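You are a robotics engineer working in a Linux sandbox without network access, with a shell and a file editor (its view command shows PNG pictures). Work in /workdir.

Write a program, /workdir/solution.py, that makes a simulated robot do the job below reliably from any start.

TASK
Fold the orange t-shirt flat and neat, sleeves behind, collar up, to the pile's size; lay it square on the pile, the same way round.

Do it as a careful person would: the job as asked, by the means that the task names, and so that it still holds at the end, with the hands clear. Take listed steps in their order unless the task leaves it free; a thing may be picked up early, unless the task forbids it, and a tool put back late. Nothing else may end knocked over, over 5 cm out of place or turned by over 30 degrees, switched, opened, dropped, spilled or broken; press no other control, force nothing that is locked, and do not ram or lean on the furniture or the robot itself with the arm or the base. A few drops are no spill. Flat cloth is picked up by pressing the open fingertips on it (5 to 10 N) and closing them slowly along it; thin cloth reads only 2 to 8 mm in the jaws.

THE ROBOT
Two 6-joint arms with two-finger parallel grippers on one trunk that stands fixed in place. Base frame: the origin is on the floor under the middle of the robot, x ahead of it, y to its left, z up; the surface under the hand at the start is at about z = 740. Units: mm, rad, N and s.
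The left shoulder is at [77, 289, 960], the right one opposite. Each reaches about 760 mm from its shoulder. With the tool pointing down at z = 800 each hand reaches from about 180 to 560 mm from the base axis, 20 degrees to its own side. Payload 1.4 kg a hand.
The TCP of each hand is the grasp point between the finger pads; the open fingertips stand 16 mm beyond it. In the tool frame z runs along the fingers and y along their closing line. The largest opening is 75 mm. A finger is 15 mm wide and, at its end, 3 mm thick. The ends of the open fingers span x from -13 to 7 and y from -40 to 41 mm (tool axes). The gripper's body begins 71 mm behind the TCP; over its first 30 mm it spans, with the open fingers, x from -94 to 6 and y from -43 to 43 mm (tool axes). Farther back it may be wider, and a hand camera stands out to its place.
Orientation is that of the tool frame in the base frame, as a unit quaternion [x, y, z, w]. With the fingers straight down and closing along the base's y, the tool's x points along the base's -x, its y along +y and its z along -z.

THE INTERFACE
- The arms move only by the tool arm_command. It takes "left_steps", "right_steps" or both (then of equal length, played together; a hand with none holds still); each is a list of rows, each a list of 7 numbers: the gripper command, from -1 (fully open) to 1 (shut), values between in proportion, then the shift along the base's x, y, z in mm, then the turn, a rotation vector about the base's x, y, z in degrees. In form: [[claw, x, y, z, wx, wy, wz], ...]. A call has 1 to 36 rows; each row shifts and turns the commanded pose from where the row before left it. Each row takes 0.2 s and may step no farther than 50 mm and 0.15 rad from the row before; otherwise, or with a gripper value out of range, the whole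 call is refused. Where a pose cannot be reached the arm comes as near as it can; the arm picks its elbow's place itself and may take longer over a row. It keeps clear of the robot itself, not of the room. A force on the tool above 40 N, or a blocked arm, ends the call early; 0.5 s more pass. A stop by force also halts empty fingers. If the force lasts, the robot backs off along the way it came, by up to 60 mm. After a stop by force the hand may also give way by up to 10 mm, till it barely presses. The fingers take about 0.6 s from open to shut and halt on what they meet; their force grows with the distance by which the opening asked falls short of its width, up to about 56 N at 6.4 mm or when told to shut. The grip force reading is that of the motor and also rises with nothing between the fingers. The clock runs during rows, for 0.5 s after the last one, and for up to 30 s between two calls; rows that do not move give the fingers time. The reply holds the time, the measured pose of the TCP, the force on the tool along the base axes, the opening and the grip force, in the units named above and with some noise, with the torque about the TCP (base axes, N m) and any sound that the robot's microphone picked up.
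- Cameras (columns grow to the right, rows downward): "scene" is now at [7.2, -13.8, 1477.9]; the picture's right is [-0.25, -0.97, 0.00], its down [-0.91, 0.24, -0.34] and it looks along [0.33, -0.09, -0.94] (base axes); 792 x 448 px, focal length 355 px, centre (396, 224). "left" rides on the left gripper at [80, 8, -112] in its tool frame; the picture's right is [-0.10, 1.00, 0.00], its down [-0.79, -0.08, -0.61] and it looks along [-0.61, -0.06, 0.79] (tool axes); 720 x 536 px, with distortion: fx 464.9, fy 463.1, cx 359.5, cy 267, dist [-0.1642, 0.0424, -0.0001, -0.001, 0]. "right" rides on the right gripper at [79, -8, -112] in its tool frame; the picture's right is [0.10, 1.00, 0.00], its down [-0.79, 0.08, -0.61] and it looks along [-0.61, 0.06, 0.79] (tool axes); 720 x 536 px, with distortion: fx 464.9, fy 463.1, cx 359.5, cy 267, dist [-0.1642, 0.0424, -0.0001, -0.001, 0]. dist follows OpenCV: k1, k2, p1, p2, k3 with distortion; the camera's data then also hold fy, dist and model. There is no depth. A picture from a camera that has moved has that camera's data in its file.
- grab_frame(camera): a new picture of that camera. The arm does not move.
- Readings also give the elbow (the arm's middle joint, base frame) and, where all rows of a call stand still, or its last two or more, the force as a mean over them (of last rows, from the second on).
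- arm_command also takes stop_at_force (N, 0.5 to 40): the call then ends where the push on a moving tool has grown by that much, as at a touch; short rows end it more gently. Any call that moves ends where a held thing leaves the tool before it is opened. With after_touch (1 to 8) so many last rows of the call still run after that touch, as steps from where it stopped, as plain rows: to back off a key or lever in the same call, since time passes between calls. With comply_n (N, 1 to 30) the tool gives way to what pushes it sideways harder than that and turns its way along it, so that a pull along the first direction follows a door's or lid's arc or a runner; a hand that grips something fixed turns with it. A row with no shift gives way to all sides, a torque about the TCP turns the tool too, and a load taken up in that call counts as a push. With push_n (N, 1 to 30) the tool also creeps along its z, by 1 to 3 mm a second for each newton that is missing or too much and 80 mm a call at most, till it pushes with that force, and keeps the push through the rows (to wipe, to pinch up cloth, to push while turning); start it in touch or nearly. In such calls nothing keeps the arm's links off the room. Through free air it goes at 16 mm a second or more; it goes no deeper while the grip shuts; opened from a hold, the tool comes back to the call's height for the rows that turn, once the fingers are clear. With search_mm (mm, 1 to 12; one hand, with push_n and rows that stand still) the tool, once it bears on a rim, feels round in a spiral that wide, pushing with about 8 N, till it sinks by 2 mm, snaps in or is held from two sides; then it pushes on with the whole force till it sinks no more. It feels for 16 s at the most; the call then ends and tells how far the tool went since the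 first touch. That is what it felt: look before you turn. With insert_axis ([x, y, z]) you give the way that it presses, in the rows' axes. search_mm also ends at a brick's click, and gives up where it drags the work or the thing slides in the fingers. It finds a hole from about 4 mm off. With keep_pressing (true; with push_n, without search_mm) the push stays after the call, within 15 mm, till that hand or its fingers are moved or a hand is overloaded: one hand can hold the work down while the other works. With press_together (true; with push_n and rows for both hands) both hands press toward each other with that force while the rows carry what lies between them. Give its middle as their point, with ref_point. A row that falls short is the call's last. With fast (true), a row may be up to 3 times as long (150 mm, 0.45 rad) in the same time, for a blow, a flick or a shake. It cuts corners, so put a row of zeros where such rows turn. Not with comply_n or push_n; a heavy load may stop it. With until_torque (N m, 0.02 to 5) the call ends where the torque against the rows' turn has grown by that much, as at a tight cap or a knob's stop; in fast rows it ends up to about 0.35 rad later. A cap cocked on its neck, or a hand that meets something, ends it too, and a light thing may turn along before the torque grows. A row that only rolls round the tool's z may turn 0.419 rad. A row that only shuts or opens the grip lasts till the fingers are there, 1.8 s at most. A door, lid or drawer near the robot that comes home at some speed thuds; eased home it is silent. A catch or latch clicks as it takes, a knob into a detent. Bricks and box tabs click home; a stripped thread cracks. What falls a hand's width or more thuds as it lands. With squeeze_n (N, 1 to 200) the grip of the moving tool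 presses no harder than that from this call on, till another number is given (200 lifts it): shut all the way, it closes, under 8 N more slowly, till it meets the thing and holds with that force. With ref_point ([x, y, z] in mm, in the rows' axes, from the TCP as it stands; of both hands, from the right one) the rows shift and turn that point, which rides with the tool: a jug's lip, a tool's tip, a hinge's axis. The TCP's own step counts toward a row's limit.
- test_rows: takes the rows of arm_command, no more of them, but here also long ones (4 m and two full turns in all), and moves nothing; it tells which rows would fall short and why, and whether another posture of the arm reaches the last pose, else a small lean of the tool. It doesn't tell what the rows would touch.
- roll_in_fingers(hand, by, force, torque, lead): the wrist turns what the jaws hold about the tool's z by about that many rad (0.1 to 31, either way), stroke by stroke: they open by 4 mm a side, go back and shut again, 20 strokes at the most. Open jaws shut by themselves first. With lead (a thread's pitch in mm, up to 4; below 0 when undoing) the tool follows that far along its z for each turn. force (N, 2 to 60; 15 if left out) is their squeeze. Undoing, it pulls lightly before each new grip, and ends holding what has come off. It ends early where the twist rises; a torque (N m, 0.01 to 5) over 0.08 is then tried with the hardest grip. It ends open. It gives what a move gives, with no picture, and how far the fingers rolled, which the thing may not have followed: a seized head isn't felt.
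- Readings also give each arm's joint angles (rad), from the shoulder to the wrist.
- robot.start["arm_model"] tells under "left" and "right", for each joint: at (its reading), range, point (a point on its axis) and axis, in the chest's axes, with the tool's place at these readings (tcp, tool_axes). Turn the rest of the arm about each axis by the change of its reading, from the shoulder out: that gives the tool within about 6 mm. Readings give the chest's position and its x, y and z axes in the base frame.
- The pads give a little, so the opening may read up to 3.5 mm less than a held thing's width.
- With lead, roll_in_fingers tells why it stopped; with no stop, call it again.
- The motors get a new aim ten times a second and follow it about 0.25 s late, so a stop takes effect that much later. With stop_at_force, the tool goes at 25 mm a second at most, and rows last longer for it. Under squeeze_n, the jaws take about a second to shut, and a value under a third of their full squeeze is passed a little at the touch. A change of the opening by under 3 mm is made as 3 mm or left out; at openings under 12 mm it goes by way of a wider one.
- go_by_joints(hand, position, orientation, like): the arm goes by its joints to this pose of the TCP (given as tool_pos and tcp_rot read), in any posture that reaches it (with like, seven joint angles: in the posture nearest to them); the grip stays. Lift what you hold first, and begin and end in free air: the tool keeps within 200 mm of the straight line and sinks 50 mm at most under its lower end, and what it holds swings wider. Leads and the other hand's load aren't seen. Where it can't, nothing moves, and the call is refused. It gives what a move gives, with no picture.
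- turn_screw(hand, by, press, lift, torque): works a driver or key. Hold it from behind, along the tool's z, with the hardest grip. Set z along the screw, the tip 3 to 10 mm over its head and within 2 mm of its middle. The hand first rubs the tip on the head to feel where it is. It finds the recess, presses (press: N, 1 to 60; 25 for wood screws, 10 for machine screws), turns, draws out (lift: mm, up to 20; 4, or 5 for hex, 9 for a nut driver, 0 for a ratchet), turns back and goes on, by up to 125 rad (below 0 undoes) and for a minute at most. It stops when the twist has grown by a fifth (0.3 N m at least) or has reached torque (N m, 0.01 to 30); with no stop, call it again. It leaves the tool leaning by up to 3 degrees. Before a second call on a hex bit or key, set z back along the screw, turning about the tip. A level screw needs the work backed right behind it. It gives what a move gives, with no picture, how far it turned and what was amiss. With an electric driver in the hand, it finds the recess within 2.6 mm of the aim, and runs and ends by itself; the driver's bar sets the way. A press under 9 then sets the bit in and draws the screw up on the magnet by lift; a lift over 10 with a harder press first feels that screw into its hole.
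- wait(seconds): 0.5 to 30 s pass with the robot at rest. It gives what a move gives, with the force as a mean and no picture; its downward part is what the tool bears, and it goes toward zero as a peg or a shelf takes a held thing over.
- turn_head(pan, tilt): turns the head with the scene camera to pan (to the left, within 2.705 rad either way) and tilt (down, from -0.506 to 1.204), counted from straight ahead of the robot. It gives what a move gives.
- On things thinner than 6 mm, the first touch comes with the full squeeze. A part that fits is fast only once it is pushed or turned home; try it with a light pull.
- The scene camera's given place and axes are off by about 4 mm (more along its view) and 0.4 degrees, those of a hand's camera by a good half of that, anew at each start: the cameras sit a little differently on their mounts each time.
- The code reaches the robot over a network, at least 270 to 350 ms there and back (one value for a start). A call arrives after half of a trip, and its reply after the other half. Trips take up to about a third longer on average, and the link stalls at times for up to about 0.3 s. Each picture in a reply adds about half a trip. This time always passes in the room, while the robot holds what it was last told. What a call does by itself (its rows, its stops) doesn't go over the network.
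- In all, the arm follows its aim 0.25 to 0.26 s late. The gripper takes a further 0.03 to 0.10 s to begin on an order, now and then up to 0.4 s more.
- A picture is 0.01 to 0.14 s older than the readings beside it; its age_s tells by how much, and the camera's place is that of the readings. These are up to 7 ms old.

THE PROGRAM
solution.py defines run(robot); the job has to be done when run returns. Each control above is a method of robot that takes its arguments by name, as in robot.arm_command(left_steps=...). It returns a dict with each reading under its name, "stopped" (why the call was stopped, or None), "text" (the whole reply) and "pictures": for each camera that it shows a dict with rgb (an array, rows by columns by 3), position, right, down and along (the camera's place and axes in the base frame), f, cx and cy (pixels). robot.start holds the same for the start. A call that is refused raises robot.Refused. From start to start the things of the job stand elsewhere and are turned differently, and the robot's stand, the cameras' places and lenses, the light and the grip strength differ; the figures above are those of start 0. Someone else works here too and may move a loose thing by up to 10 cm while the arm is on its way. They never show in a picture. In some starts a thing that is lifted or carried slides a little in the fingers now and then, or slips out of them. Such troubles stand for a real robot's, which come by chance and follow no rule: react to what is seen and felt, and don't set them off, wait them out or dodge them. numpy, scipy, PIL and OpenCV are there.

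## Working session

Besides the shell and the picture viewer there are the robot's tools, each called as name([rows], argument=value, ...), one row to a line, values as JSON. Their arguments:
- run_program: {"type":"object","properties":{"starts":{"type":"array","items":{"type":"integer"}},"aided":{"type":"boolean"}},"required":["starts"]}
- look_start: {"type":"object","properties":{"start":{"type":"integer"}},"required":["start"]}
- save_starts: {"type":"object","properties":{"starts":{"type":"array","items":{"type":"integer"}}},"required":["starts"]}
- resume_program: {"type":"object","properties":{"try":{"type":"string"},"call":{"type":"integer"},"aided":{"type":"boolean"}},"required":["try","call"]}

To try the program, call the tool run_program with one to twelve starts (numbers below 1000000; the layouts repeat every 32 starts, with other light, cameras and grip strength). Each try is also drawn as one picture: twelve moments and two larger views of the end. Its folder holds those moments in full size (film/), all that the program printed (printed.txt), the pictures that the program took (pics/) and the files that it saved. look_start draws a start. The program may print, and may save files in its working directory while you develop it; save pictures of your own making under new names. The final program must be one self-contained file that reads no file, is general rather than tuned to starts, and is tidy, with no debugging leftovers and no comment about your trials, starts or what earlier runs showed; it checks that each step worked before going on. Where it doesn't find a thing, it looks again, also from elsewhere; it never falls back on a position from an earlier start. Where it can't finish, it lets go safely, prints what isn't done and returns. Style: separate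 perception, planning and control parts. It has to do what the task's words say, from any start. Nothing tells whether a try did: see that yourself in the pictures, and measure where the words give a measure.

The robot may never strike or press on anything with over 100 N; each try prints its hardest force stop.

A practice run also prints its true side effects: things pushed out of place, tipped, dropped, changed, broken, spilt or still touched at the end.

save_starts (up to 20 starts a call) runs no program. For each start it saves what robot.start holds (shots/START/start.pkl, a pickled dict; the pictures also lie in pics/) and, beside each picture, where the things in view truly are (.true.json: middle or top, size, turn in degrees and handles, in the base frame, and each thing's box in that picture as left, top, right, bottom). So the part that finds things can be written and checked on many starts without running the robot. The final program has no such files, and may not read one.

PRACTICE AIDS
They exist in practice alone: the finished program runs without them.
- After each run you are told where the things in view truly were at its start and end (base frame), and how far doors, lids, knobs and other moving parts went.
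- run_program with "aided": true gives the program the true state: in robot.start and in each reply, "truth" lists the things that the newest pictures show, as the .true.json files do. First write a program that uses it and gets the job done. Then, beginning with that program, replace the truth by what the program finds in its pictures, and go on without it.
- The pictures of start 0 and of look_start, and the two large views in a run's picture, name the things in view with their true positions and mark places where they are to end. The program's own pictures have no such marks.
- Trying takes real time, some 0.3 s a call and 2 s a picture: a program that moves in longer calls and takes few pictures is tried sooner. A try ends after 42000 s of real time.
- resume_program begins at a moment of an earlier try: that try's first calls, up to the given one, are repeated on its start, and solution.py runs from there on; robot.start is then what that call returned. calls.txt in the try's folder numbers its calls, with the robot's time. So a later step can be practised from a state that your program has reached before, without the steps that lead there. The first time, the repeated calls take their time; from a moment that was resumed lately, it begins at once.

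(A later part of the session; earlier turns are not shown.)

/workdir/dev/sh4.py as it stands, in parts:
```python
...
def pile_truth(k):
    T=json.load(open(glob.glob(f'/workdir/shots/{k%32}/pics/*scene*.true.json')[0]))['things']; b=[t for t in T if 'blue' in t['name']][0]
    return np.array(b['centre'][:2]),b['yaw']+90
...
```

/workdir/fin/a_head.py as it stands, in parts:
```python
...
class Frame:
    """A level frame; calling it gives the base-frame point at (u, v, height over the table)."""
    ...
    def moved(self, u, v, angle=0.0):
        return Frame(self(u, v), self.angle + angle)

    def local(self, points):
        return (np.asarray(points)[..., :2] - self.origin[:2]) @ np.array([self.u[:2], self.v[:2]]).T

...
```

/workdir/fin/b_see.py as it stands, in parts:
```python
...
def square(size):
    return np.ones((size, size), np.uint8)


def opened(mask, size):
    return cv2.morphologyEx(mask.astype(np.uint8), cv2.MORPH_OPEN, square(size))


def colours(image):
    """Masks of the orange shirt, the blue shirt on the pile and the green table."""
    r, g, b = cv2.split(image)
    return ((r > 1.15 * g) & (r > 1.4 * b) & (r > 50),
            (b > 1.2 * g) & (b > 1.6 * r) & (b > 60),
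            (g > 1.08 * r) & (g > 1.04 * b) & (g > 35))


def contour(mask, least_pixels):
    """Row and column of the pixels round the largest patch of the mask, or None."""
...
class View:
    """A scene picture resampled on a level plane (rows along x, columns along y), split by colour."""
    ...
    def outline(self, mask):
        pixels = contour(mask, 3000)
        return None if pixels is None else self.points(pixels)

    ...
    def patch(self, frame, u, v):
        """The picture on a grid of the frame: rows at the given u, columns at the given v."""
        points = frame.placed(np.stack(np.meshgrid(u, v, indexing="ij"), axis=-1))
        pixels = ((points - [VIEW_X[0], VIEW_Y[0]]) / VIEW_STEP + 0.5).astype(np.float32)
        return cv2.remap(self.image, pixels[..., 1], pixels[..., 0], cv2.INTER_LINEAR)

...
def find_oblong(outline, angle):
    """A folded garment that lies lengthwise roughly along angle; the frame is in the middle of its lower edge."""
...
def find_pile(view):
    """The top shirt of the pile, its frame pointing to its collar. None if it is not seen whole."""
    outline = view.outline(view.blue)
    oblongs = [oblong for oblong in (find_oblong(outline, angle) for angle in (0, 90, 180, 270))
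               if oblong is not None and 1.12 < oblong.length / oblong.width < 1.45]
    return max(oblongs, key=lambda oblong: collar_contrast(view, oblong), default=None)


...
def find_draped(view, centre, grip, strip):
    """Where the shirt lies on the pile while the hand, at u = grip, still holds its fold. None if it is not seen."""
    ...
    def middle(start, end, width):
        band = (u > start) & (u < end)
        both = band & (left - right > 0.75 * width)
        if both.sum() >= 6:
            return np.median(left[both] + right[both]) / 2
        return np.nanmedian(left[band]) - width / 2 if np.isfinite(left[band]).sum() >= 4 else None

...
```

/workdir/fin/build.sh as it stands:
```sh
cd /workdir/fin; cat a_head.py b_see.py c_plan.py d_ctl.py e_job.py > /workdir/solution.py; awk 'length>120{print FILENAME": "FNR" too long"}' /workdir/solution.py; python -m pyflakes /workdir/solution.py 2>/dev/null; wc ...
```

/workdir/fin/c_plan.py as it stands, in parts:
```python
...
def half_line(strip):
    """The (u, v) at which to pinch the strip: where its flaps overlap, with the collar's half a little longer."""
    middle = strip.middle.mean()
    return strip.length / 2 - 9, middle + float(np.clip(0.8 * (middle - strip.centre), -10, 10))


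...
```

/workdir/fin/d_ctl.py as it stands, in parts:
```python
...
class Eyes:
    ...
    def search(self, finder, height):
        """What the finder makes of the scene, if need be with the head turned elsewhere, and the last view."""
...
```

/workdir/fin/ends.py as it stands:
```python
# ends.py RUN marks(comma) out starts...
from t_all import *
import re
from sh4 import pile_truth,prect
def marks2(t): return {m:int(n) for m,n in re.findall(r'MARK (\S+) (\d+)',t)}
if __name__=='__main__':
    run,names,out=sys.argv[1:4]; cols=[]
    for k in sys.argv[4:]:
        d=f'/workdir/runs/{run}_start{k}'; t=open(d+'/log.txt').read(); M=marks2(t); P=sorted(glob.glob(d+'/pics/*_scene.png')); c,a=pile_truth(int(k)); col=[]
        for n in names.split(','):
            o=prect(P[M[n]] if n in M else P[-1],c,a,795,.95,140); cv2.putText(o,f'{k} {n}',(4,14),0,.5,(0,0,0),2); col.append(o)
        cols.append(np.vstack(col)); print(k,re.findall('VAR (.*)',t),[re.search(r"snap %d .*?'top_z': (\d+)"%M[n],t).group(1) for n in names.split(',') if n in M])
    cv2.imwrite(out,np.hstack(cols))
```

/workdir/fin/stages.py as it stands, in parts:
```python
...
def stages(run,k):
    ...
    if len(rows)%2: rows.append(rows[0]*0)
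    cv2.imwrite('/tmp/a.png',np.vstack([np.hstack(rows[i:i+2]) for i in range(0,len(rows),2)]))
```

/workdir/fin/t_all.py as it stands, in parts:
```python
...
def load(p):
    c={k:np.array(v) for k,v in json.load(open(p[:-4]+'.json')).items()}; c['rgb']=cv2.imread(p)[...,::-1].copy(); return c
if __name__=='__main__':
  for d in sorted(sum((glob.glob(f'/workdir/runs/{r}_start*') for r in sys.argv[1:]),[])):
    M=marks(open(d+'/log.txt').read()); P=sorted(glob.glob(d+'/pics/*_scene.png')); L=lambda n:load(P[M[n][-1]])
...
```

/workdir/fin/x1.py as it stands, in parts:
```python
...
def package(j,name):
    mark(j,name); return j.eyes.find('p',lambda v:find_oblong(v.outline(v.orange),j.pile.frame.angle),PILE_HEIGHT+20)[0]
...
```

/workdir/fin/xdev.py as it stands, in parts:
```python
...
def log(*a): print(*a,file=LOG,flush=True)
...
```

```bash
cd /workdir/fin && cat > t_wr2.py <<'EOF'
from ends import *
def emblem(view,o):
    u,v=np.arange(0,o.length,1.0),np.arange(-70.0,71.0,1.0)
    image=view.patch(o.frame,u,v); r,g,b=cv2.split(image); ratio=b/(r+1)
    white=(ratio>(np.median(ratio)+np.percentile(ratio,96))/2)&(r>g*0.97)
    px=contour(white,600)
    if px is None: return None
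    return u[px[:,0]].mean(),v[px[:,1]].mean(),np.ptp(px[:,1])/np.ptp(px[:,0]),np.ptp(px[:,1])
def wrinkles(view,package):
    u=np.arange(0.2*package.length,0.74*package.length,2.0); v=np.arange(-58.0,59.0,2.0)
    image=view.patch(package.frame,u,v); r,g,b=cv2.split(image)
    plain=colours(image)[0]&(b/r<np.median(b/r)+0.1)
    plain=cv2.erode(opened(plain,7),square(3))
    shade=np.log(r+g+1); slope=cv2.Sobel(cv2.GaussianBlur(shade,(0,0),1.0),cv2.CV_32F,1,0)/8*plain
    score=cv2.GaussianBlur(np.abs(cv2.blur(slope,(1,7))),(0,0),3)*100
    i,j=np.unravel_index(score.argmax(),score.shape)
    return score.max(),u[i],v[j]
items=[]
for d in sorted(sum((glob.glob(f'/workdir/runs/{r}_start*') for r in ('020','021','022','023')),[])):
    P=sorted(glob.glob(d+'/pics/*_scene.png'))
    if len(P)<9 or ('022' in d and len(P)<14): continue
    i=marks2(open(d+'/log.txt').read())['e0'] if '023_' in d else -1
    pile=find_pile(View(load(P[1]),34)); v=View(load(P[i]),62); pk=find_oblong(v.outline(v.orange),pile.frame.angle)
    s,u0,v0=wrinkles(v,pk); e=emblem(v,pk)
    im=v.patch(pk.frame,np.arange(235,-8,-1.4),np.arange(100,-100,-1.4)).astype('u1')[...,::-1].copy()
    cv2.circle(im,(int((100-v0)/1.4),int((235-u0)/1.4)),6,(255,0,0),1); cv2.putText(im,f"{d[15:17]}:{d.split('start')[1]} {s:.1f} {e[2]:.2f} {e[3]}",(1,10),0,.38,(0,0,0),1); items.append((max(s/2.4,(1-e[2])/.12),im))
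ims=[im for _,im in sorted(items,key=lambda t:-t[0])]
while len(ims)%9: ims.append(ims[0]*0)
cv2.imwrite('/tmp/a.png',np.vstack([np.hstack(ims[i:i+9]) for i in range(0,len(ims),9)]))
EOF
python t_wr2.py
```

```text
Traceback (most recent call last):
  File "/workdir/fin/t_wr2.py", line 26, in <module>
    cv2.circle(im,(int((100-v0)/1.4),int((235-u0)/1.4)),6,(255,0,0),1); cv2.putText(im,f"{d[15:17]}:{d.split('start')[1]} {s:.1f} {e[2]:.2f} {e[3]}",(1,10),0,.38,(0,0,0),1); items.append((max(s/2.4,(1-e[2])/.12),im))
                                                                                                                                   ~^^^
TypeError: 'NoneType' object is not subscriptable
```

View /tmp/a.png

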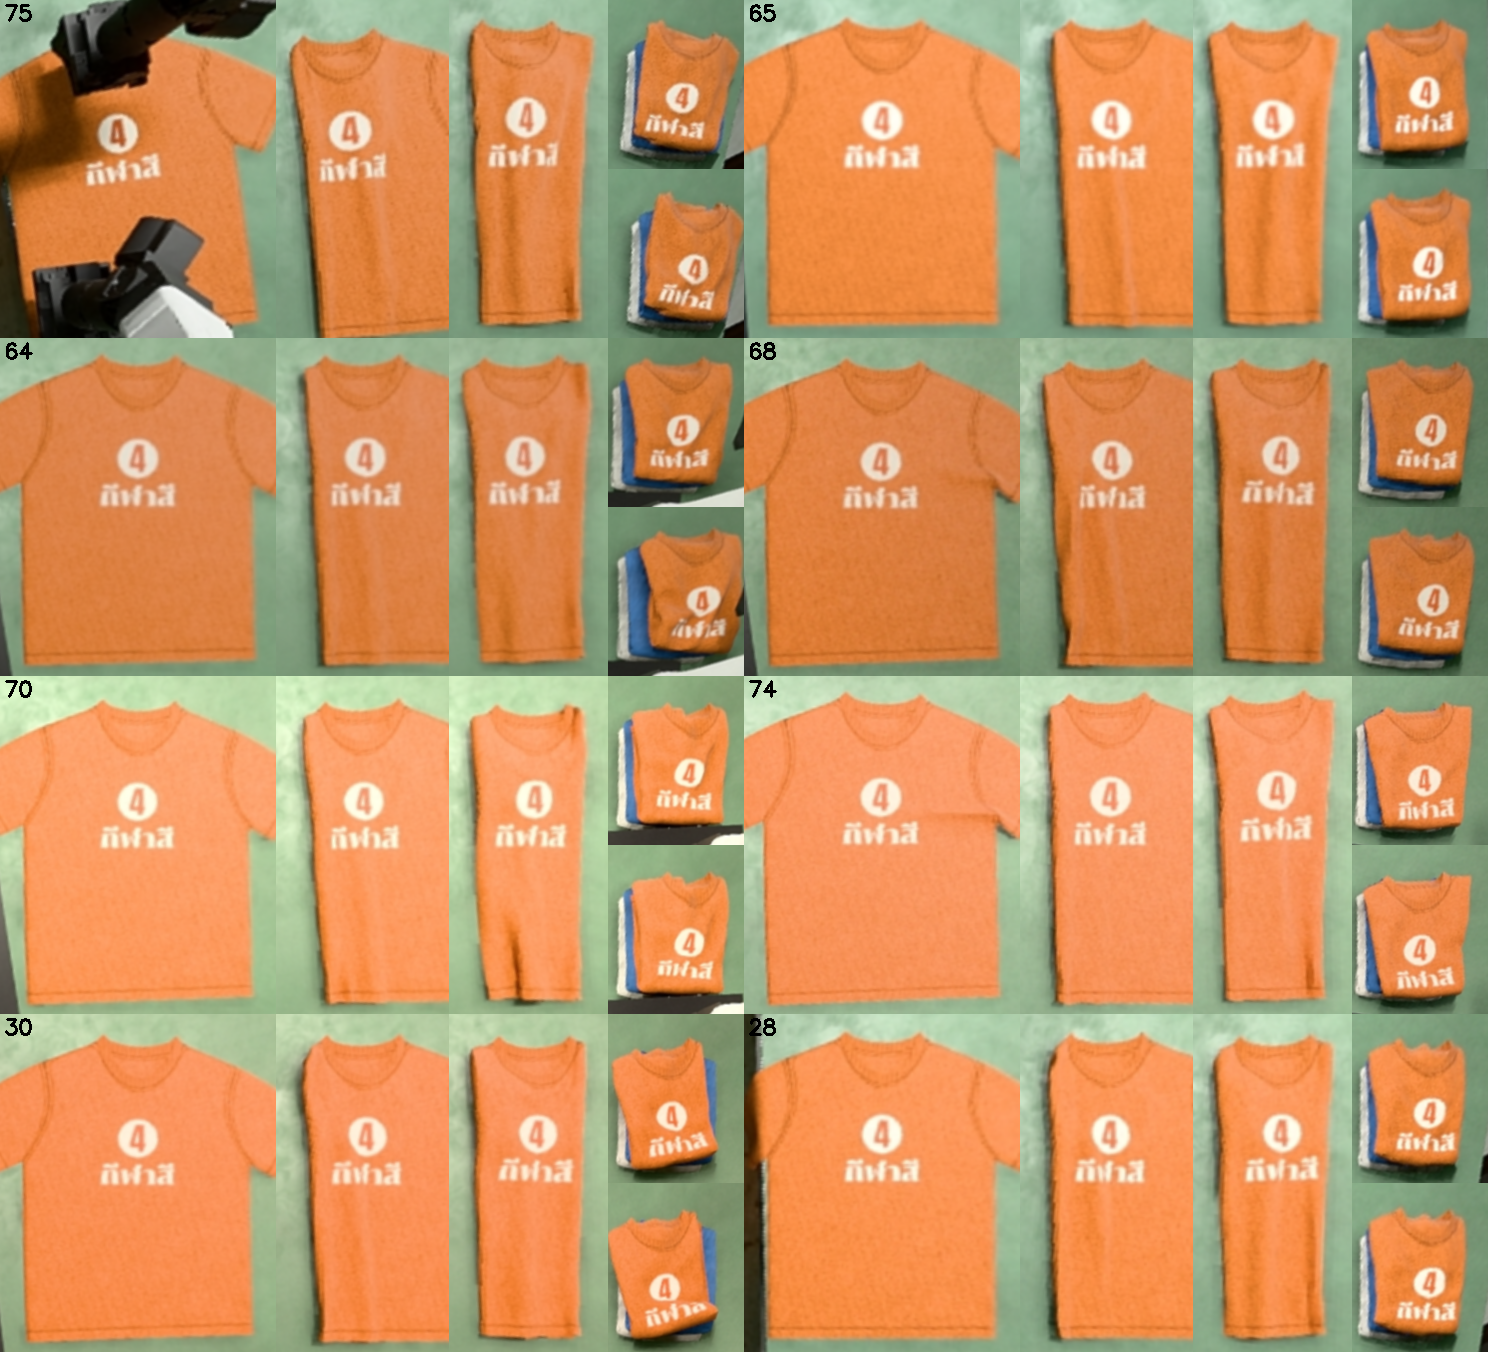

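```bash
cd /workdir/fin && python - <<'EOF'
s=open('t_wr2.py').read()
s=s.replace("u,v=np.arange(0,o.length,1.0),np.arange(-70.0,71.0,1.0)","u,v=np.arange(0.22*o.length,0.72*o.length,1.0),np.arange(-55.0,56.0,1.0)")
s=s.replace("white=(ratio>(np.median(ratio)+np.percentile(ratio,96))/2)&(r>g*0.97)","white=ratio>np.percentile(ratio,[40,95]).mean()")
s=s.replace("px=contour(white,600)","px=contour(white,400)").replace("if px is None: return None","if px is None: return 0,0,0,0")
open('t_wr2.py','w').write(s)
EOF
python t_wr2.py && echo ok
```

```text
ok
```

View /tmp/a.png

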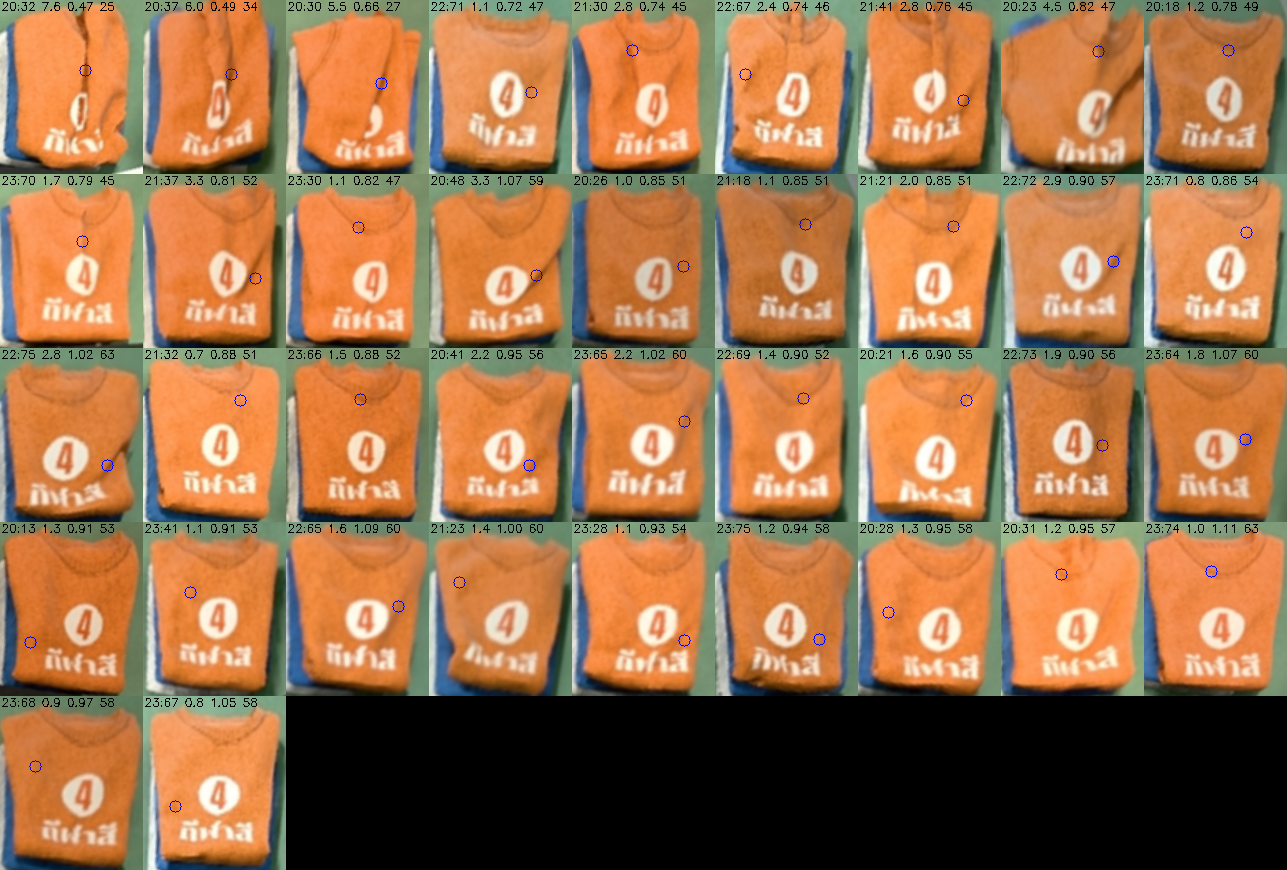

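```bash
cd /workdir/fin && cat > t_fold.py <<'EOF'
from ends import *
from stages import stages
import ast
run=sys.argv[1]
for k in sys.argv[2:]:
    t=open(f'/workdir/runs/{run}_start{k}/log.txt').read(); M=marks2(t); c,a=pile_truth(int(k)); F=Frame(c,a); o=stages(run,k); C=o['C']; S=o['S']
    pile=find_pile(View(C[int(re.findall(r'snap (\d+) see_pile',t)[-1])],34)); centre=pile.frame.moved(pile.length/2,0)
    hanging=S.length-half_line(S)[0]-33; grip=27-hanging/2
    ds=[find_draped(View(C[int(n)],56),centre,grip,S) for n in re.findall(r'snap (\d+) lay_on_pile',t)]
    T=ast.literal_eval(re.search(r"snap %d \S+ (.*)"%M['e0'],t).group(1))[0]; q=F.local(np.array(T['corners'])); i=np.argsort(q[:,0])
    tip=[np.array(x.split(),float) for x in re.findall(r'lay_on_pile<\S+ .*?\| r \[(.*?)\]',t)+re.findall(r't=\S+ lay_on_pile\(.*?\| r \[(.*?)\]',t)]
    print(k,'pile seen at',F.local(centre.origin),'draped',[np.array(d) for d in ds],'hand',F.local(tip[-1]),'pinch off %.0f'%(half_line(S)[1]-S.middle.mean()),'-> fold',q[i[:2]].mean(0),'far',q[i[2:]].mean(0),'neck',F.local(np.array(T['neck'])))
EOF
python t_fold.py 023 67 75 65 71 64 66 68 70 74 41 30 28 | sed 's/array//g; s/\.\([], ]\)/\1/g; s/  */ /g'
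```

```text
67 pile seen at [-10 -2] draped [([118, 0, -17]), ([119, 14, -3]), ([118, 9, -0])] hand [-72 13] pinch off 3 -> fold [-102 3] far [109 9] neck [113 -1]
75 pile seen at [-4 -3] draped [([130, 3, 8])] hand [-80 2] pinch off -7 -> fold [-100 14] far [91 -3] neck [101 9]
65 pile seen at [ 2 -4] draped [([122, 5, 8])] hand [-86 -14] pinch off -2 -> fold [-111 -9] far [101 2] neck [108 6]
71 pile seen at [-10 -4] draped [([116, -1, -26]), ([118, 9, -12])] hand [-88 22] pinch off 8 -> fold [-114 7] far [93 1] neck [102 -13]
64 pile seen at [ 1 -8] draped [([126, 23, 7]), ([122, 8, 1])] hand [-84 -9] pinch off -4 -> fold [-98 7] far [110 6] neck [116 9]
66 pile seen at [-9 5] draped [([122, 9, -17]), ([123, 16, -1]), ([124, 8, -3])] hand [-76 13] pinch off 5 -> fold [-96 11] far [108 4] neck [113 8]
68 pile seen at [-7 -9] draped [([124, 13, -3]), ([124, 10, -2]), ([118, 6, 0])] hand [-80 7] pinch off 6 -> fold [-101 1] far [105 9] neck [113 -14]
70 pile seen at [-5 2] draped [([118, 9, 20]), ([118, -6, 2])] hand [-86 -14] pinch off 3 -> fold [-108 -10] far [99 -7] neck [ 97 -14]
74 pile seen at [-3 -6] draped [([114, -12, -25]), ([114, 2, -4])] hand [-82 6] pinch off 4 -> fold [-114 -11] far [87 3] neck [95 -1]
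41 pile seen at [-10 5] draped [([106, 5, -12])] hand [-89 11] pinch off 2 -> fold [-117 2] far [88 4] neck [96 2]
30 pile seen at [-7 5] draped [([118, 13, 0]), ([112, 5, -2])] hand [-87 4] pinch off 9 -> fold [-108 -6] far [93 8] neck [98 -7]
28 pile seen at [-10 -2] draped [([122, -8, -19]), ([118, 10, -1]), ([118, 4, -3])] hand [-85 21] pinch off 10 -> fold [-103 7] far [95 5] neck [106 -8]
```

```bash
cd /workdir/fin; bash build.sh; wc -l *.py; cat a_head.py b_see.py
```

```text
1031 /workdir/solution.py
   88 a_head.py
  348 b_see.py
  201 c_plan.py
  206 d_ctl.py
  188 e_job.py
   13 ends.py
   21 fake3.py
   11 fill.py
   27 stages.py
   18 t_all.py
   13 t_ch.py
   12 t_fold.py
   12 t_neg.py
   29 t_wr2.py
   10 truec.py
   27 x1.py
   30 xdev.py
 1254 total
"""Fold a T-shirt, sides and sleeves behind and then in half, and lay it on the pile.

The shirt is slid round till its collar points to the left. Each side is pinched along its fold line, lifted till
it hangs, and laid back on itself, so that it ends underneath. The strip that this leaves is pinched at its middle,
hangs doubled from the hand, and is drawn over the pile with the collar on top.

Units are mm, N and degrees. A Frame on a garment has u from its lower edge toward the collar, v to the left of that.
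"""
import contextlib
import math
from collections import namedtuple

import cv2
import numpy as np
from scipy.optimize import minimize
from scipy.spatial import cKDTree
from scipy.spatial.transform import Rotation

TABLE_Z = 740.0
PILE_HEIGHT = 42.0
HANDS = ("left", "right")
FULL_OPENING = 75.0
TIP = np.array([-3.0, 0.0, 16.0])      # middle of the fingertips, in tool axes
UP = np.array([0.0, 0.0, 1.0])


class Setback(Exception):
    """A step went wrong; it may be tried again after a new look."""


class Unfinished(Exception):
    """The job cannot be carried on; the message says what is not done."""


# ---------------------------------------------------------------- geometry

def turn(axis, degrees):
    axis = np.asarray(axis, float)
    return cv2.Rodrigues(axis * math.radians(degrees) / np.linalg.norm(axis))[0]


def rotvec(matrix):
    return Rotation.from_matrix(matrix).as_rotvec()


def pointing_down(yaw):
    """Fingers straight down, closing along the v of a frame that is turned by yaw."""
    return turn(UP, yaw) @ np.diag([-1.0, 1.0, -1.0])


def yaw_of(tool):
    return math.degrees(math.atan2(-tool[0, 1], tool[1, 1]))


def wrapped(degrees):
    return (degrees + 180.0) % 360.0 - 180.0


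def at_height(point, height):
    return np.array([point[0], point[1], TABLE_Z + height])


class Frame:
    """A level frame; calling it gives the base-frame point at (u, v, height over the table)."""

    def __init__(self, origin, angle):
        self.origin = at_height(origin, 0.0)
        self.angle = wrapped(angle)
        self.u, self.v, _ = turn(UP, angle).T

    def __call__(self, u, v, height=0.0):
        return self.origin + u * self.u + v * self.v + height * UP

    def moved(self, u, v, angle=0.0):
        return Frame(self(u, v), self.angle + angle)

    def local(self, points):
        return (np.asarray(points)[..., :2] - self.origin[:2]) @ np.array([self.u[:2], self.v[:2]]).T

    def placed(self, points):
        return points @ np.array([self.u[:2], self.v[:2]]) + self.origin[:2]

    def toward(self, other, part, pivot):
        """The frame on its way to the other one, its point (pivot, 0) going in a straight line."""
        middle = (1 - part) * self(pivot, 0) + part * other(pivot, 0)
        return Frame(middle, self.angle + part * wrapped(other.angle - self.angle)).moved(-pivot, 0)


# ---------------------------------------------------------------- perception

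VIEW_X, VIEW_Y, VIEW_STEP = (140.0, 900.0), (-720.0, 640.0), 2.0
CLEAR_ROWS = 180        # rows of a hand camera's picture that the fingers never cover

Shirt = namedtuple("Shirt", "frame length width outline")       # the outline is in the frame's own axes
HalfFolded = namedtuple("HalfFolded", "frame outline fold")     # fold: the folded edge as a line, v over u
Oblong = namedtuple("Oblong", "frame length width outline")
Strip = namedtuple("Strip", "frame length width outline middle chest centre")
Draped = namedtuple("Draped", "reach collar fold")      # u of the collar; v of the middle at the collar, at the fold


def square(size):
    return np.ones((size, size), np.uint8)


def opened(mask, size):
    return cv2.morphologyEx(mask.astype(np.uint8), cv2.MORPH_OPEN, square(size))


def colours(image):
    """Masks of the orange shirt, the blue shirt on the pile and the green table."""
    r, g, b = cv2.split(image)
    return ((r > 1.15 * g) & (r > 1.4 * b) & (r > 50),
            (b > 1.2 * g) & (b > 1.6 * r) & (b > 60),
            (g > 1.08 * r) & (g > 1.04 * b) & (g > 35))


def contour(mask, least_pixels):
    """Row and column of the pixels round the largest patch of the mask, or None."""
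    contours = cv2.findContours(opened(mask, 3), cv2.RETR_EXTERNAL, cv2.CHAIN_APPROX_NONE)[0]
    largest = max(contours, key=cv2.contourArea, default=None)
    if largest is None or cv2.contourArea(largest) < least_pixels:
        return None
    return largest[:, 0, ::-1]


class View:
    """A scene picture resampled on a level plane (rows along x, columns along y), split by colour."""

    def __init__(self, picture, height):
        x = np.arange(*VIEW_X, VIEW_STEP, dtype=np.float32)[:, None]
        y = np.arange(*VIEW_Y, VIEW_STEP, dtype=np.float32)[None, :]
        eye = np.asarray(picture["position"], float)

        def along(name):
            axis = picture[name]
            return (x - eye[0]) * axis[0] + (y - eye[1]) * axis[1] + (TABLE_Z + height - eye[2]) * axis[2]

        depth = along("along")
        column = (picture["cx"] + picture["f"] * along("right") / depth).astype(np.float32)
        row = (picture["cy"] + picture["f"] * along("down") / depth).astype(np.float32)
        image = cv2.remap(np.ascontiguousarray(picture["rgb"]), column, row, cv2.INTER_LINEAR)
        self.height = height
        self.image = cv2.blur(image.astype(np.float32), (2, 2))
        self.orange, self.blue, self.table = colours(self.image)

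    @staticmethod
    def points(pixels):
        return (pixels - 0.5) * VIEW_STEP + [VIEW_X[0], VIEW_Y[0]]

    def outline(self, mask):
        pixels = contour(mask, 3000)
        return None if pixels is None else self.points(pixels)

    def free_outline(self):
        """The part of the shirt's outline that borders on the table, not on something in front of it."""
        pixels = contour(self.orange, 1500)
        if pixels is None:
            return None
        other = cv2.dilate(opened(~self.orange & ~self.table, 5), square(9))
        free = pixels[other[pixels[:, 0], pixels[:, 1]] == 0]
        return self.points(free) if len(free) > 40 else None

    def patch(self, frame, u, v):
        """The picture on a grid of the frame: rows at the given u, columns at the given v."""
        points = frame.placed(np.stack(np.meshgrid(u, v, indexing="ij"), axis=-1))
        pixels = ((points - [VIEW_X[0], VIEW_Y[0]]) / VIEW_STEP + 0.5).astype(np.float32)
        return cv2.remap(self.image, pixels[..., 1], pixels[..., 0], cv2.INTER_LINEAR)

    def near_edge(self):
        """The x at which the table top comes into sight in front of the robot."""
        ahead = slice(int((-150 - VIEW_Y[0]) / VIEW_STEP), int((300 - VIEW_Y[0]) / VIEW_STEP))
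        covered = (self.table | self.orange)[:, ahead].mean(axis=1) > 0.9
        return VIEW_X[0] + VIEW_STEP * np.argmax(covered)

    def pure(self, mask):
        """The pixels of the mask that have its usual hue and are not dark, unlike an arm in the cloth's glow."""
        if not mask.any():
            return mask
        light = self.image.sum(axis=2) + 1
        hue = self.image / light[..., None]
        usual = np.abs(hue - np.median(hue[mask], axis=0)).sum(axis=2) < 0.09
        return mask & usual & (light > 0.6 * np.median(light[mask]))

    def shift_since(self, earlier, colour):
        """The area that the thing of that colour has bared or newly covered since the earlier view."""
        covered = self.pure(getattr(self, colour)) & earlier.pure(earlier.table)
        bared = earlier.pure(getattr(earlier, colour)) & self.pure(self.table)
        return opened(covered | bared, 5).sum() * VIEW_STEP ** 2


def fit_line(points):
    """Slope and offset of the second coordinate over the first, leaving out stray points."""
    kept = points
    for _ in range(3):
        line = np.polyfit(kept[:, 0], kept[:, 1], 1)
        miss = np.abs(np.polyval(line, points[:, 0]) - points[:, 1])
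        kept = points[miss <= max(2.0, 2.0 * np.median(miss))]
    return line


def mirror_axes(outline):
    """Frames along the likeliest mirror axes of an outline, the best first."""
    tree, middle = cKDTree(outline), (outline.max(axis=0) + outline.min(axis=0)) / 2

    def frame_at(axis):
        return Frame(middle, axis[0]).moved(0, axis[1])

    def asymmetry(axis, cap=40):
        frame = frame_at(axis)
        return np.minimum(tree.query(frame.placed(frame.local(outline[::8]) * [1, -1]))[0], cap).mean()

    guesses = [min(((angle, shift) for angle in range(first, first + 45, 5) for shift in (-30, -10, 10, 30)),
                   key=asymmetry) for first in range(-25, 155, 45)]
    for axis in sorted(guesses, key=asymmetry):
        for cap in (30, 8):
            options = {"initial_simplex": np.array(axis) + [[0, 0], [cap / 8, 0], [0, cap / 2]], "xatol": 0.1}
            axis = minimize(asymmetry, axis, (cap,), "Nelder-Mead", options=options).x
        if asymmetry(axis, 8) < 7.0:
            yield frame_at(axis)


def through_collar(frame, outline, width, sides):
    """The frame set from the hem's middle (as the unfolded sides show it) through the middle of the collar."""
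    own = frame.local(outline)
    u, v = own.T
    edges = [side * v[(u > 25) & (u < 110) & (np.abs(side * v - width / 2) < 25)] for side in sides]
    shifts = [side * (np.median(edge) - width / 2) for side, edge in zip(sides, edges) if len(edge) > 15]
    hem = np.array([65.0, np.mean(shifts) if shifts else 0.0])
    points = [own[(np.abs(side * v - 60) < 25) & (u > 0.8 * u.max())] for side in (1, -1)]
    if min(map(len, points)) < 10:
        return frame
    neck = np.mean([point[point[:, 0] > point[:, 0].max() - 5].mean(axis=0) for point in points], axis=0)
    slope = (neck[1] - hem[1]) / (neck[0] - hem[0])
    return frame.moved(0, hem[1] - slope * hem[0], math.degrees(math.atan(slope)))


def find_shirt(view, known):
    """The spread-out shirt: a mirror-like outline with sleeves wider than its body, sized as a known one. Or None."""
    outline = view.free_outline()
    for frame in () if outline is None else mirror_axes(outline):
        u, v = frame.local(outline).T
        if u[np.argmax(np.abs(v))] < (u.min() + u.max()) / 2:
            frame, u, v = frame.moved(0, 0, 180), -u, -v
        length = u.max() - u.min()
        body = np.abs(v[(u > u.min() + 0.1 * length) & (u < u.min() + 0.5 * length)])
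        if len(body) < 40:
            continue
        width = 2 * np.median(body)
        if np.abs(v).max() < 0.65 * width or length < 1.1 * width:
            continue
        if known and max(abs(length / known.length - 1), abs(width / known.width - 1)) > 0.075:
            continue
        hem = u[(u < u.min() + 25) & (np.abs(v) < 0.4 * width)]
        frame = through_collar(frame.moved(np.median(hem) if len(hem) > 20 else u.min(), 0), outline, width, (1, -1))
        own = frame.local(outline)
        return Shirt(frame, own[:, 0].max(), width, own)
    return None


def follow(shape, frame, outline):
    """The frame shifted and turned till the shape (in its axes) lies on the outline, and the share that does."""
    tree = cKDTree(outline)
    shape = shape[::4]
    for reach in (80, 50, 30, 30, 20, 20, 12, 12, 8, 8, 8):
        distance, index = tree.query(frame.placed(shape))
        near = distance < reach
        if near.sum() < 10:
            return frame, 0.0
        own, seen = shape[near], outline[index[near]]
        a, b = own - own.mean(axis=0), seen - seen.mean(axis=0)
        angle = math.degrees(math.atan2(np.sum(a[:, 0] * b[:, 1] - a[:, 1] * b[:, 0]), np.sum(a * b)))
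        frame = Frame(seen.mean(axis=0), angle).moved(*-own.mean(axis=0))
    return frame, np.mean(tree.query(frame.placed(shape))[0] < 10)


def find_half_folded(view, shirt):
    """The shirt with the side at its +v folded under, known by its other side. None if it does not lie so."""
    outline = view.free_outline()
    if outline is None:
        return None
    shape = shirt.outline[shirt.outline[:, 1] < 50]
    centred = shirt.frame.moved(*shirt.frame.local(outline).mean(axis=0) - shape.mean(axis=0) - [0, 55])
    frame, share = max((follow(shape, guess, outline) for guess in (shirt.frame, centred)), key=lambda fit: fit[1])
    if share < 0.55:
        return None
    frame = through_collar(frame, outline, shirt.width, (-1,))
    own = frame.local(outline)
    edge = own[(own[:, 0] > 30) & (own[:, 0] < 0.9 * shirt.length) & (own[:, 1] > 35)]
    if len(edge) < 40 or np.percentile(edge[:, 1], 80) > 0.42 * shirt.width:
        return None
    return HalfFolded(frame, outline, fit_line(edge))


def find_oblong(outline, angle):
    """A folded garment that lies lengthwise roughly along angle; the frame is in the middle of its lower edge."""
    if outline is None:
        return None
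    middle, _, tilt = cv2.minAreaRect(outline.astype(np.float32))
    frame = Frame(middle, (tilt - angle + 45) % 90 - 45 + angle)
    own = frame.local(outline)
    half = own.max(axis=0)
    sides = [own[(np.abs(own[:, 0] + 0.08 * half[0]) < 0.72 * half[0]) & (side * own[:, 1] > 0)] for side in (1, -1)]
    if min(map(len, sides)) < 20:
        return None
    left, right = (fit_line(side) for side in sides)
    frame = frame.moved(0, (left[1] + right[1]) / 2, math.degrees(math.atan((left[0] + right[0]) / 2)))
    u, v = frame.local(outline).T
    width = left[1] - right[1]
    lower = u[(u < 0) & (np.abs(v) < 0.4 * width)]
    if len(lower) < 10:
        return None
    start = np.percentile(lower, 35)
    return Oblong(frame.moved(start, 0), u.max() - start, width, outline)


def collar_contrast(view, oblong):
    """How strongly a collar's band shows against the plain cloth in the upper end of a folded garment."""
    image = view.patch(oblong.frame, np.arange(0.62, 0.9, 0.01) * oblong.length, np.arange(-20.0, 21.0, 2.0))
    shade = np.log(image.sum(axis=2).mean(axis=1) + 1)
    return np.max(np.minimum(shade[:-10], shade[10:]) - shade[5:-5])


def find_pile(view):
    """The top shirt of the pile, its frame pointing to its collar. None if it is not seen whole."""
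    outline = view.outline(view.blue)
    oblongs = [oblong for oblong in (find_oblong(outline, angle) for angle in (0, 90, 180, 270))
               if oblong is not None and 1.12 < oblong.length / oblong.width < 1.45]
    return max(oblongs, key=lambda oblong: collar_contrast(view, oblong), default=None)


def sides_at(oblong, part):
    """The v of the left and the right side of a folded garment at that part of its length, or None."""
    own = oblong.frame.local(oblong.outline) - [part * oblong.length, 0]
    own = own[np.abs(own[:, 0]) < min(50, 0.55 * (1 - part) * oblong.length)]
    middle = (own[:, 1].max() + own[:, 1].min()) / 2
    sides = [own[side * (own[:, 1] - middle) > 40] for side in (1, -1)]
    return np.array([fit_line(side)[1] for side in sides]) if min(map(len, sides)) > 15 else None


def print_middle(view, oblong):
    """The v of the middle of the print on the chest, which marks the shirt's centre line."""
    v = np.arange(6 - oblong.width / 2, oblong.width / 2 - 6, 2.0)
    image = view.patch(oblong.frame, np.arange(0.48, 0.76, 0.004) * oblong.length, v)
    white = np.nonzero((image[..., 2] > 0.7 * image[..., 0]) & ~colours(image)[2])[1]
    return float(np.mean(np.percentile(v[white], [3, 97]))) if len(white) > 100 else 0.0


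def find_strip(view, shirt):
    """The shirt with both sides folded under, with the v of its sides half way and at the chest. Else None."""
    oblong = find_oblong(view.outline(view.orange), shirt.frame.angle)
    if oblong is None or abs(oblong.length / shirt.length - 1) > 0.12 or oblong.width > 0.6 * shirt.width:
        return None
    middle, chest = sides_at(oblong, 0.48), sides_at(oblong, 0.84)
    return None if middle is None or chest is None else Strip(*oblong, middle, chest, print_middle(view, oblong))


def last_edge(cloth, clear):
    """For each row, the index of its last cloth pixel; NaN where something in front hides what lies beyond it."""
    last = cloth.shape[1] - 1 - np.argmax(cloth[:, ::-1], axis=1)
    beyond = np.minimum(last + 4, cloth.shape[1] - 1)
    return np.where(cloth.any(axis=1) & clear[np.arange(len(last)), beyond], last, np.nan)


def find_draped(view, centre, grip, strip):
    """Where the shirt lies on the pile while the hand, at u = grip, still holds its fold. None if it is not seen."""
    u, v = np.arange(-150.0, 230.0, 2.0), np.arange(-170.0, 171.0, 2.0)
    image = view.patch(centre, u, v)
    orange, blue, table = colours(image)
    cloth = opened(orange, 3) > 0
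    left = v[0] + 2 * last_edge(cloth, blue | table | (image.min(axis=2) > 110))
    right = v[-1] - 2 * last_edge(cloth[:, ::-1], (blue | table)[:, ::-1])
    ends = u[0] + 2 * last_edge(cloth.T, (blue | table).T)
    if np.isfinite(ends).sum() < 15:
        return None
    reach = np.nanpercentile(ends, 85)

    def middle(start, end, width):
        band = (u > start) & (u < end)
        both = band & (left - right > 0.75 * width)
        if both.sum() >= 6:
            return np.median(left[both] + right[both]) / 2
        return np.nanmedian(left[band]) - width / 2 if np.isfinite(left[band]).sum() >= 4 else None

    collar = middle(reach - 95, reach - 35, np.ptp(strip.chest))
    fold = middle(grip + 5, grip + 60, np.ptp(strip.middle))
    return None if collar is None or fold is None else Draped(reach, collar, fold)


def edge_misses(package, pile):
    """How far the lower, right, upper and left edge of the folded shirt lie beyond those of the pile."""
    own, under = (pile.frame.local(oblong.outline) for oblong in (package, pile))
    return np.concatenate([under.min(axis=0) - own.min(axis=0), own.max(axis=0) - under.max(axis=0)])


def close_outline(picture, height):
    """The cloth's edge that a hand camera sees ahead of its fingers, as points on a level plane."""
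    r, g, b = cv2.split(cv2.blur(picture["rgb"][:CLEAR_ROWS].astype(np.float32), (3, 3)))
    pixels = contour((r > 1.15 * g) & (r > 1.4 * b) & (r > 30), 2000)
    if pixels is None:
        return None
    printed = cv2.dilate(((r > 0.95 * g) & (b > 0.7 * r) & (r > 215)).astype(np.uint8), square(11))
    inside = (pixels > 2).all(axis=1) & (pixels < np.array(r.shape) - 3).all(axis=1)
    pixels = pixels[inside & (printed[pixels[:, 0], pixels[:, 1]] == 0)]
    if len(pixels) < 120:
        return None
    pixels = pixels[::len(pixels) // 60, ::-1].astype(float)
    lens = np.array([[picture["f"], 0, picture["cx"]], [0, picture.get("fy", picture["f"]), picture["cy"]], [0, 0, 1]])
    flat = cv2.undistortPoints(pixels[:, None], lens, np.asarray(picture.get("dist", np.zeros(5)), float))[:, 0]
    rays = flat @ np.array([picture["right"], picture["down"]]) + picture["along"]
    eye = np.asarray(picture["position"], float)
    return (eye + rays * (TABLE_Z + height - eye[2]) / rays[:, 2:])[:, :2]


def hand_bias(picture, height, tip, outline, expected):
    """What to add to a place in the scene view for this hand to meet it, from an edge that both cameras see."""
    points = close_outline(picture, height)
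    if points is None:
        return None
    weights = 1 / (1 + np.sum((points - picture["position"][:2]) ** 2, axis=1) / 50 ** 2)
    weights /= weights.sum()
    tree = cKDTree(outline)

    def misses(guess):
        return tree.query((points - tip[:2]) @ turn(UP, guess[2])[:2, :2].T + tip[:2] - guess[:2])[0]

    def cost(guess, cap):
        doubt = np.sum((guess[:2] - expected) ** 2) / 25 ** 2 + (guess[2] / 8) ** 2
        return weights @ np.minimum(misses(guess), cap) ** 2 + doubt

    steps = range(-30, 31, 5)
    best = min((np.append(expected + [x, y], 0.0) for x in steps for y in steps), key=lambda guess: cost(guess, 10))
    simplex = best + np.vstack([np.zeros(3), 3 * np.eye(3)])
    best = minimize(cost, best, (5,), "Nelder-Mead", options={"initial_simplex": simplex, "xatol": 0.2}).x
    return best[:2] if weights @ (misses(best) < 4) > 0.7 else None
```

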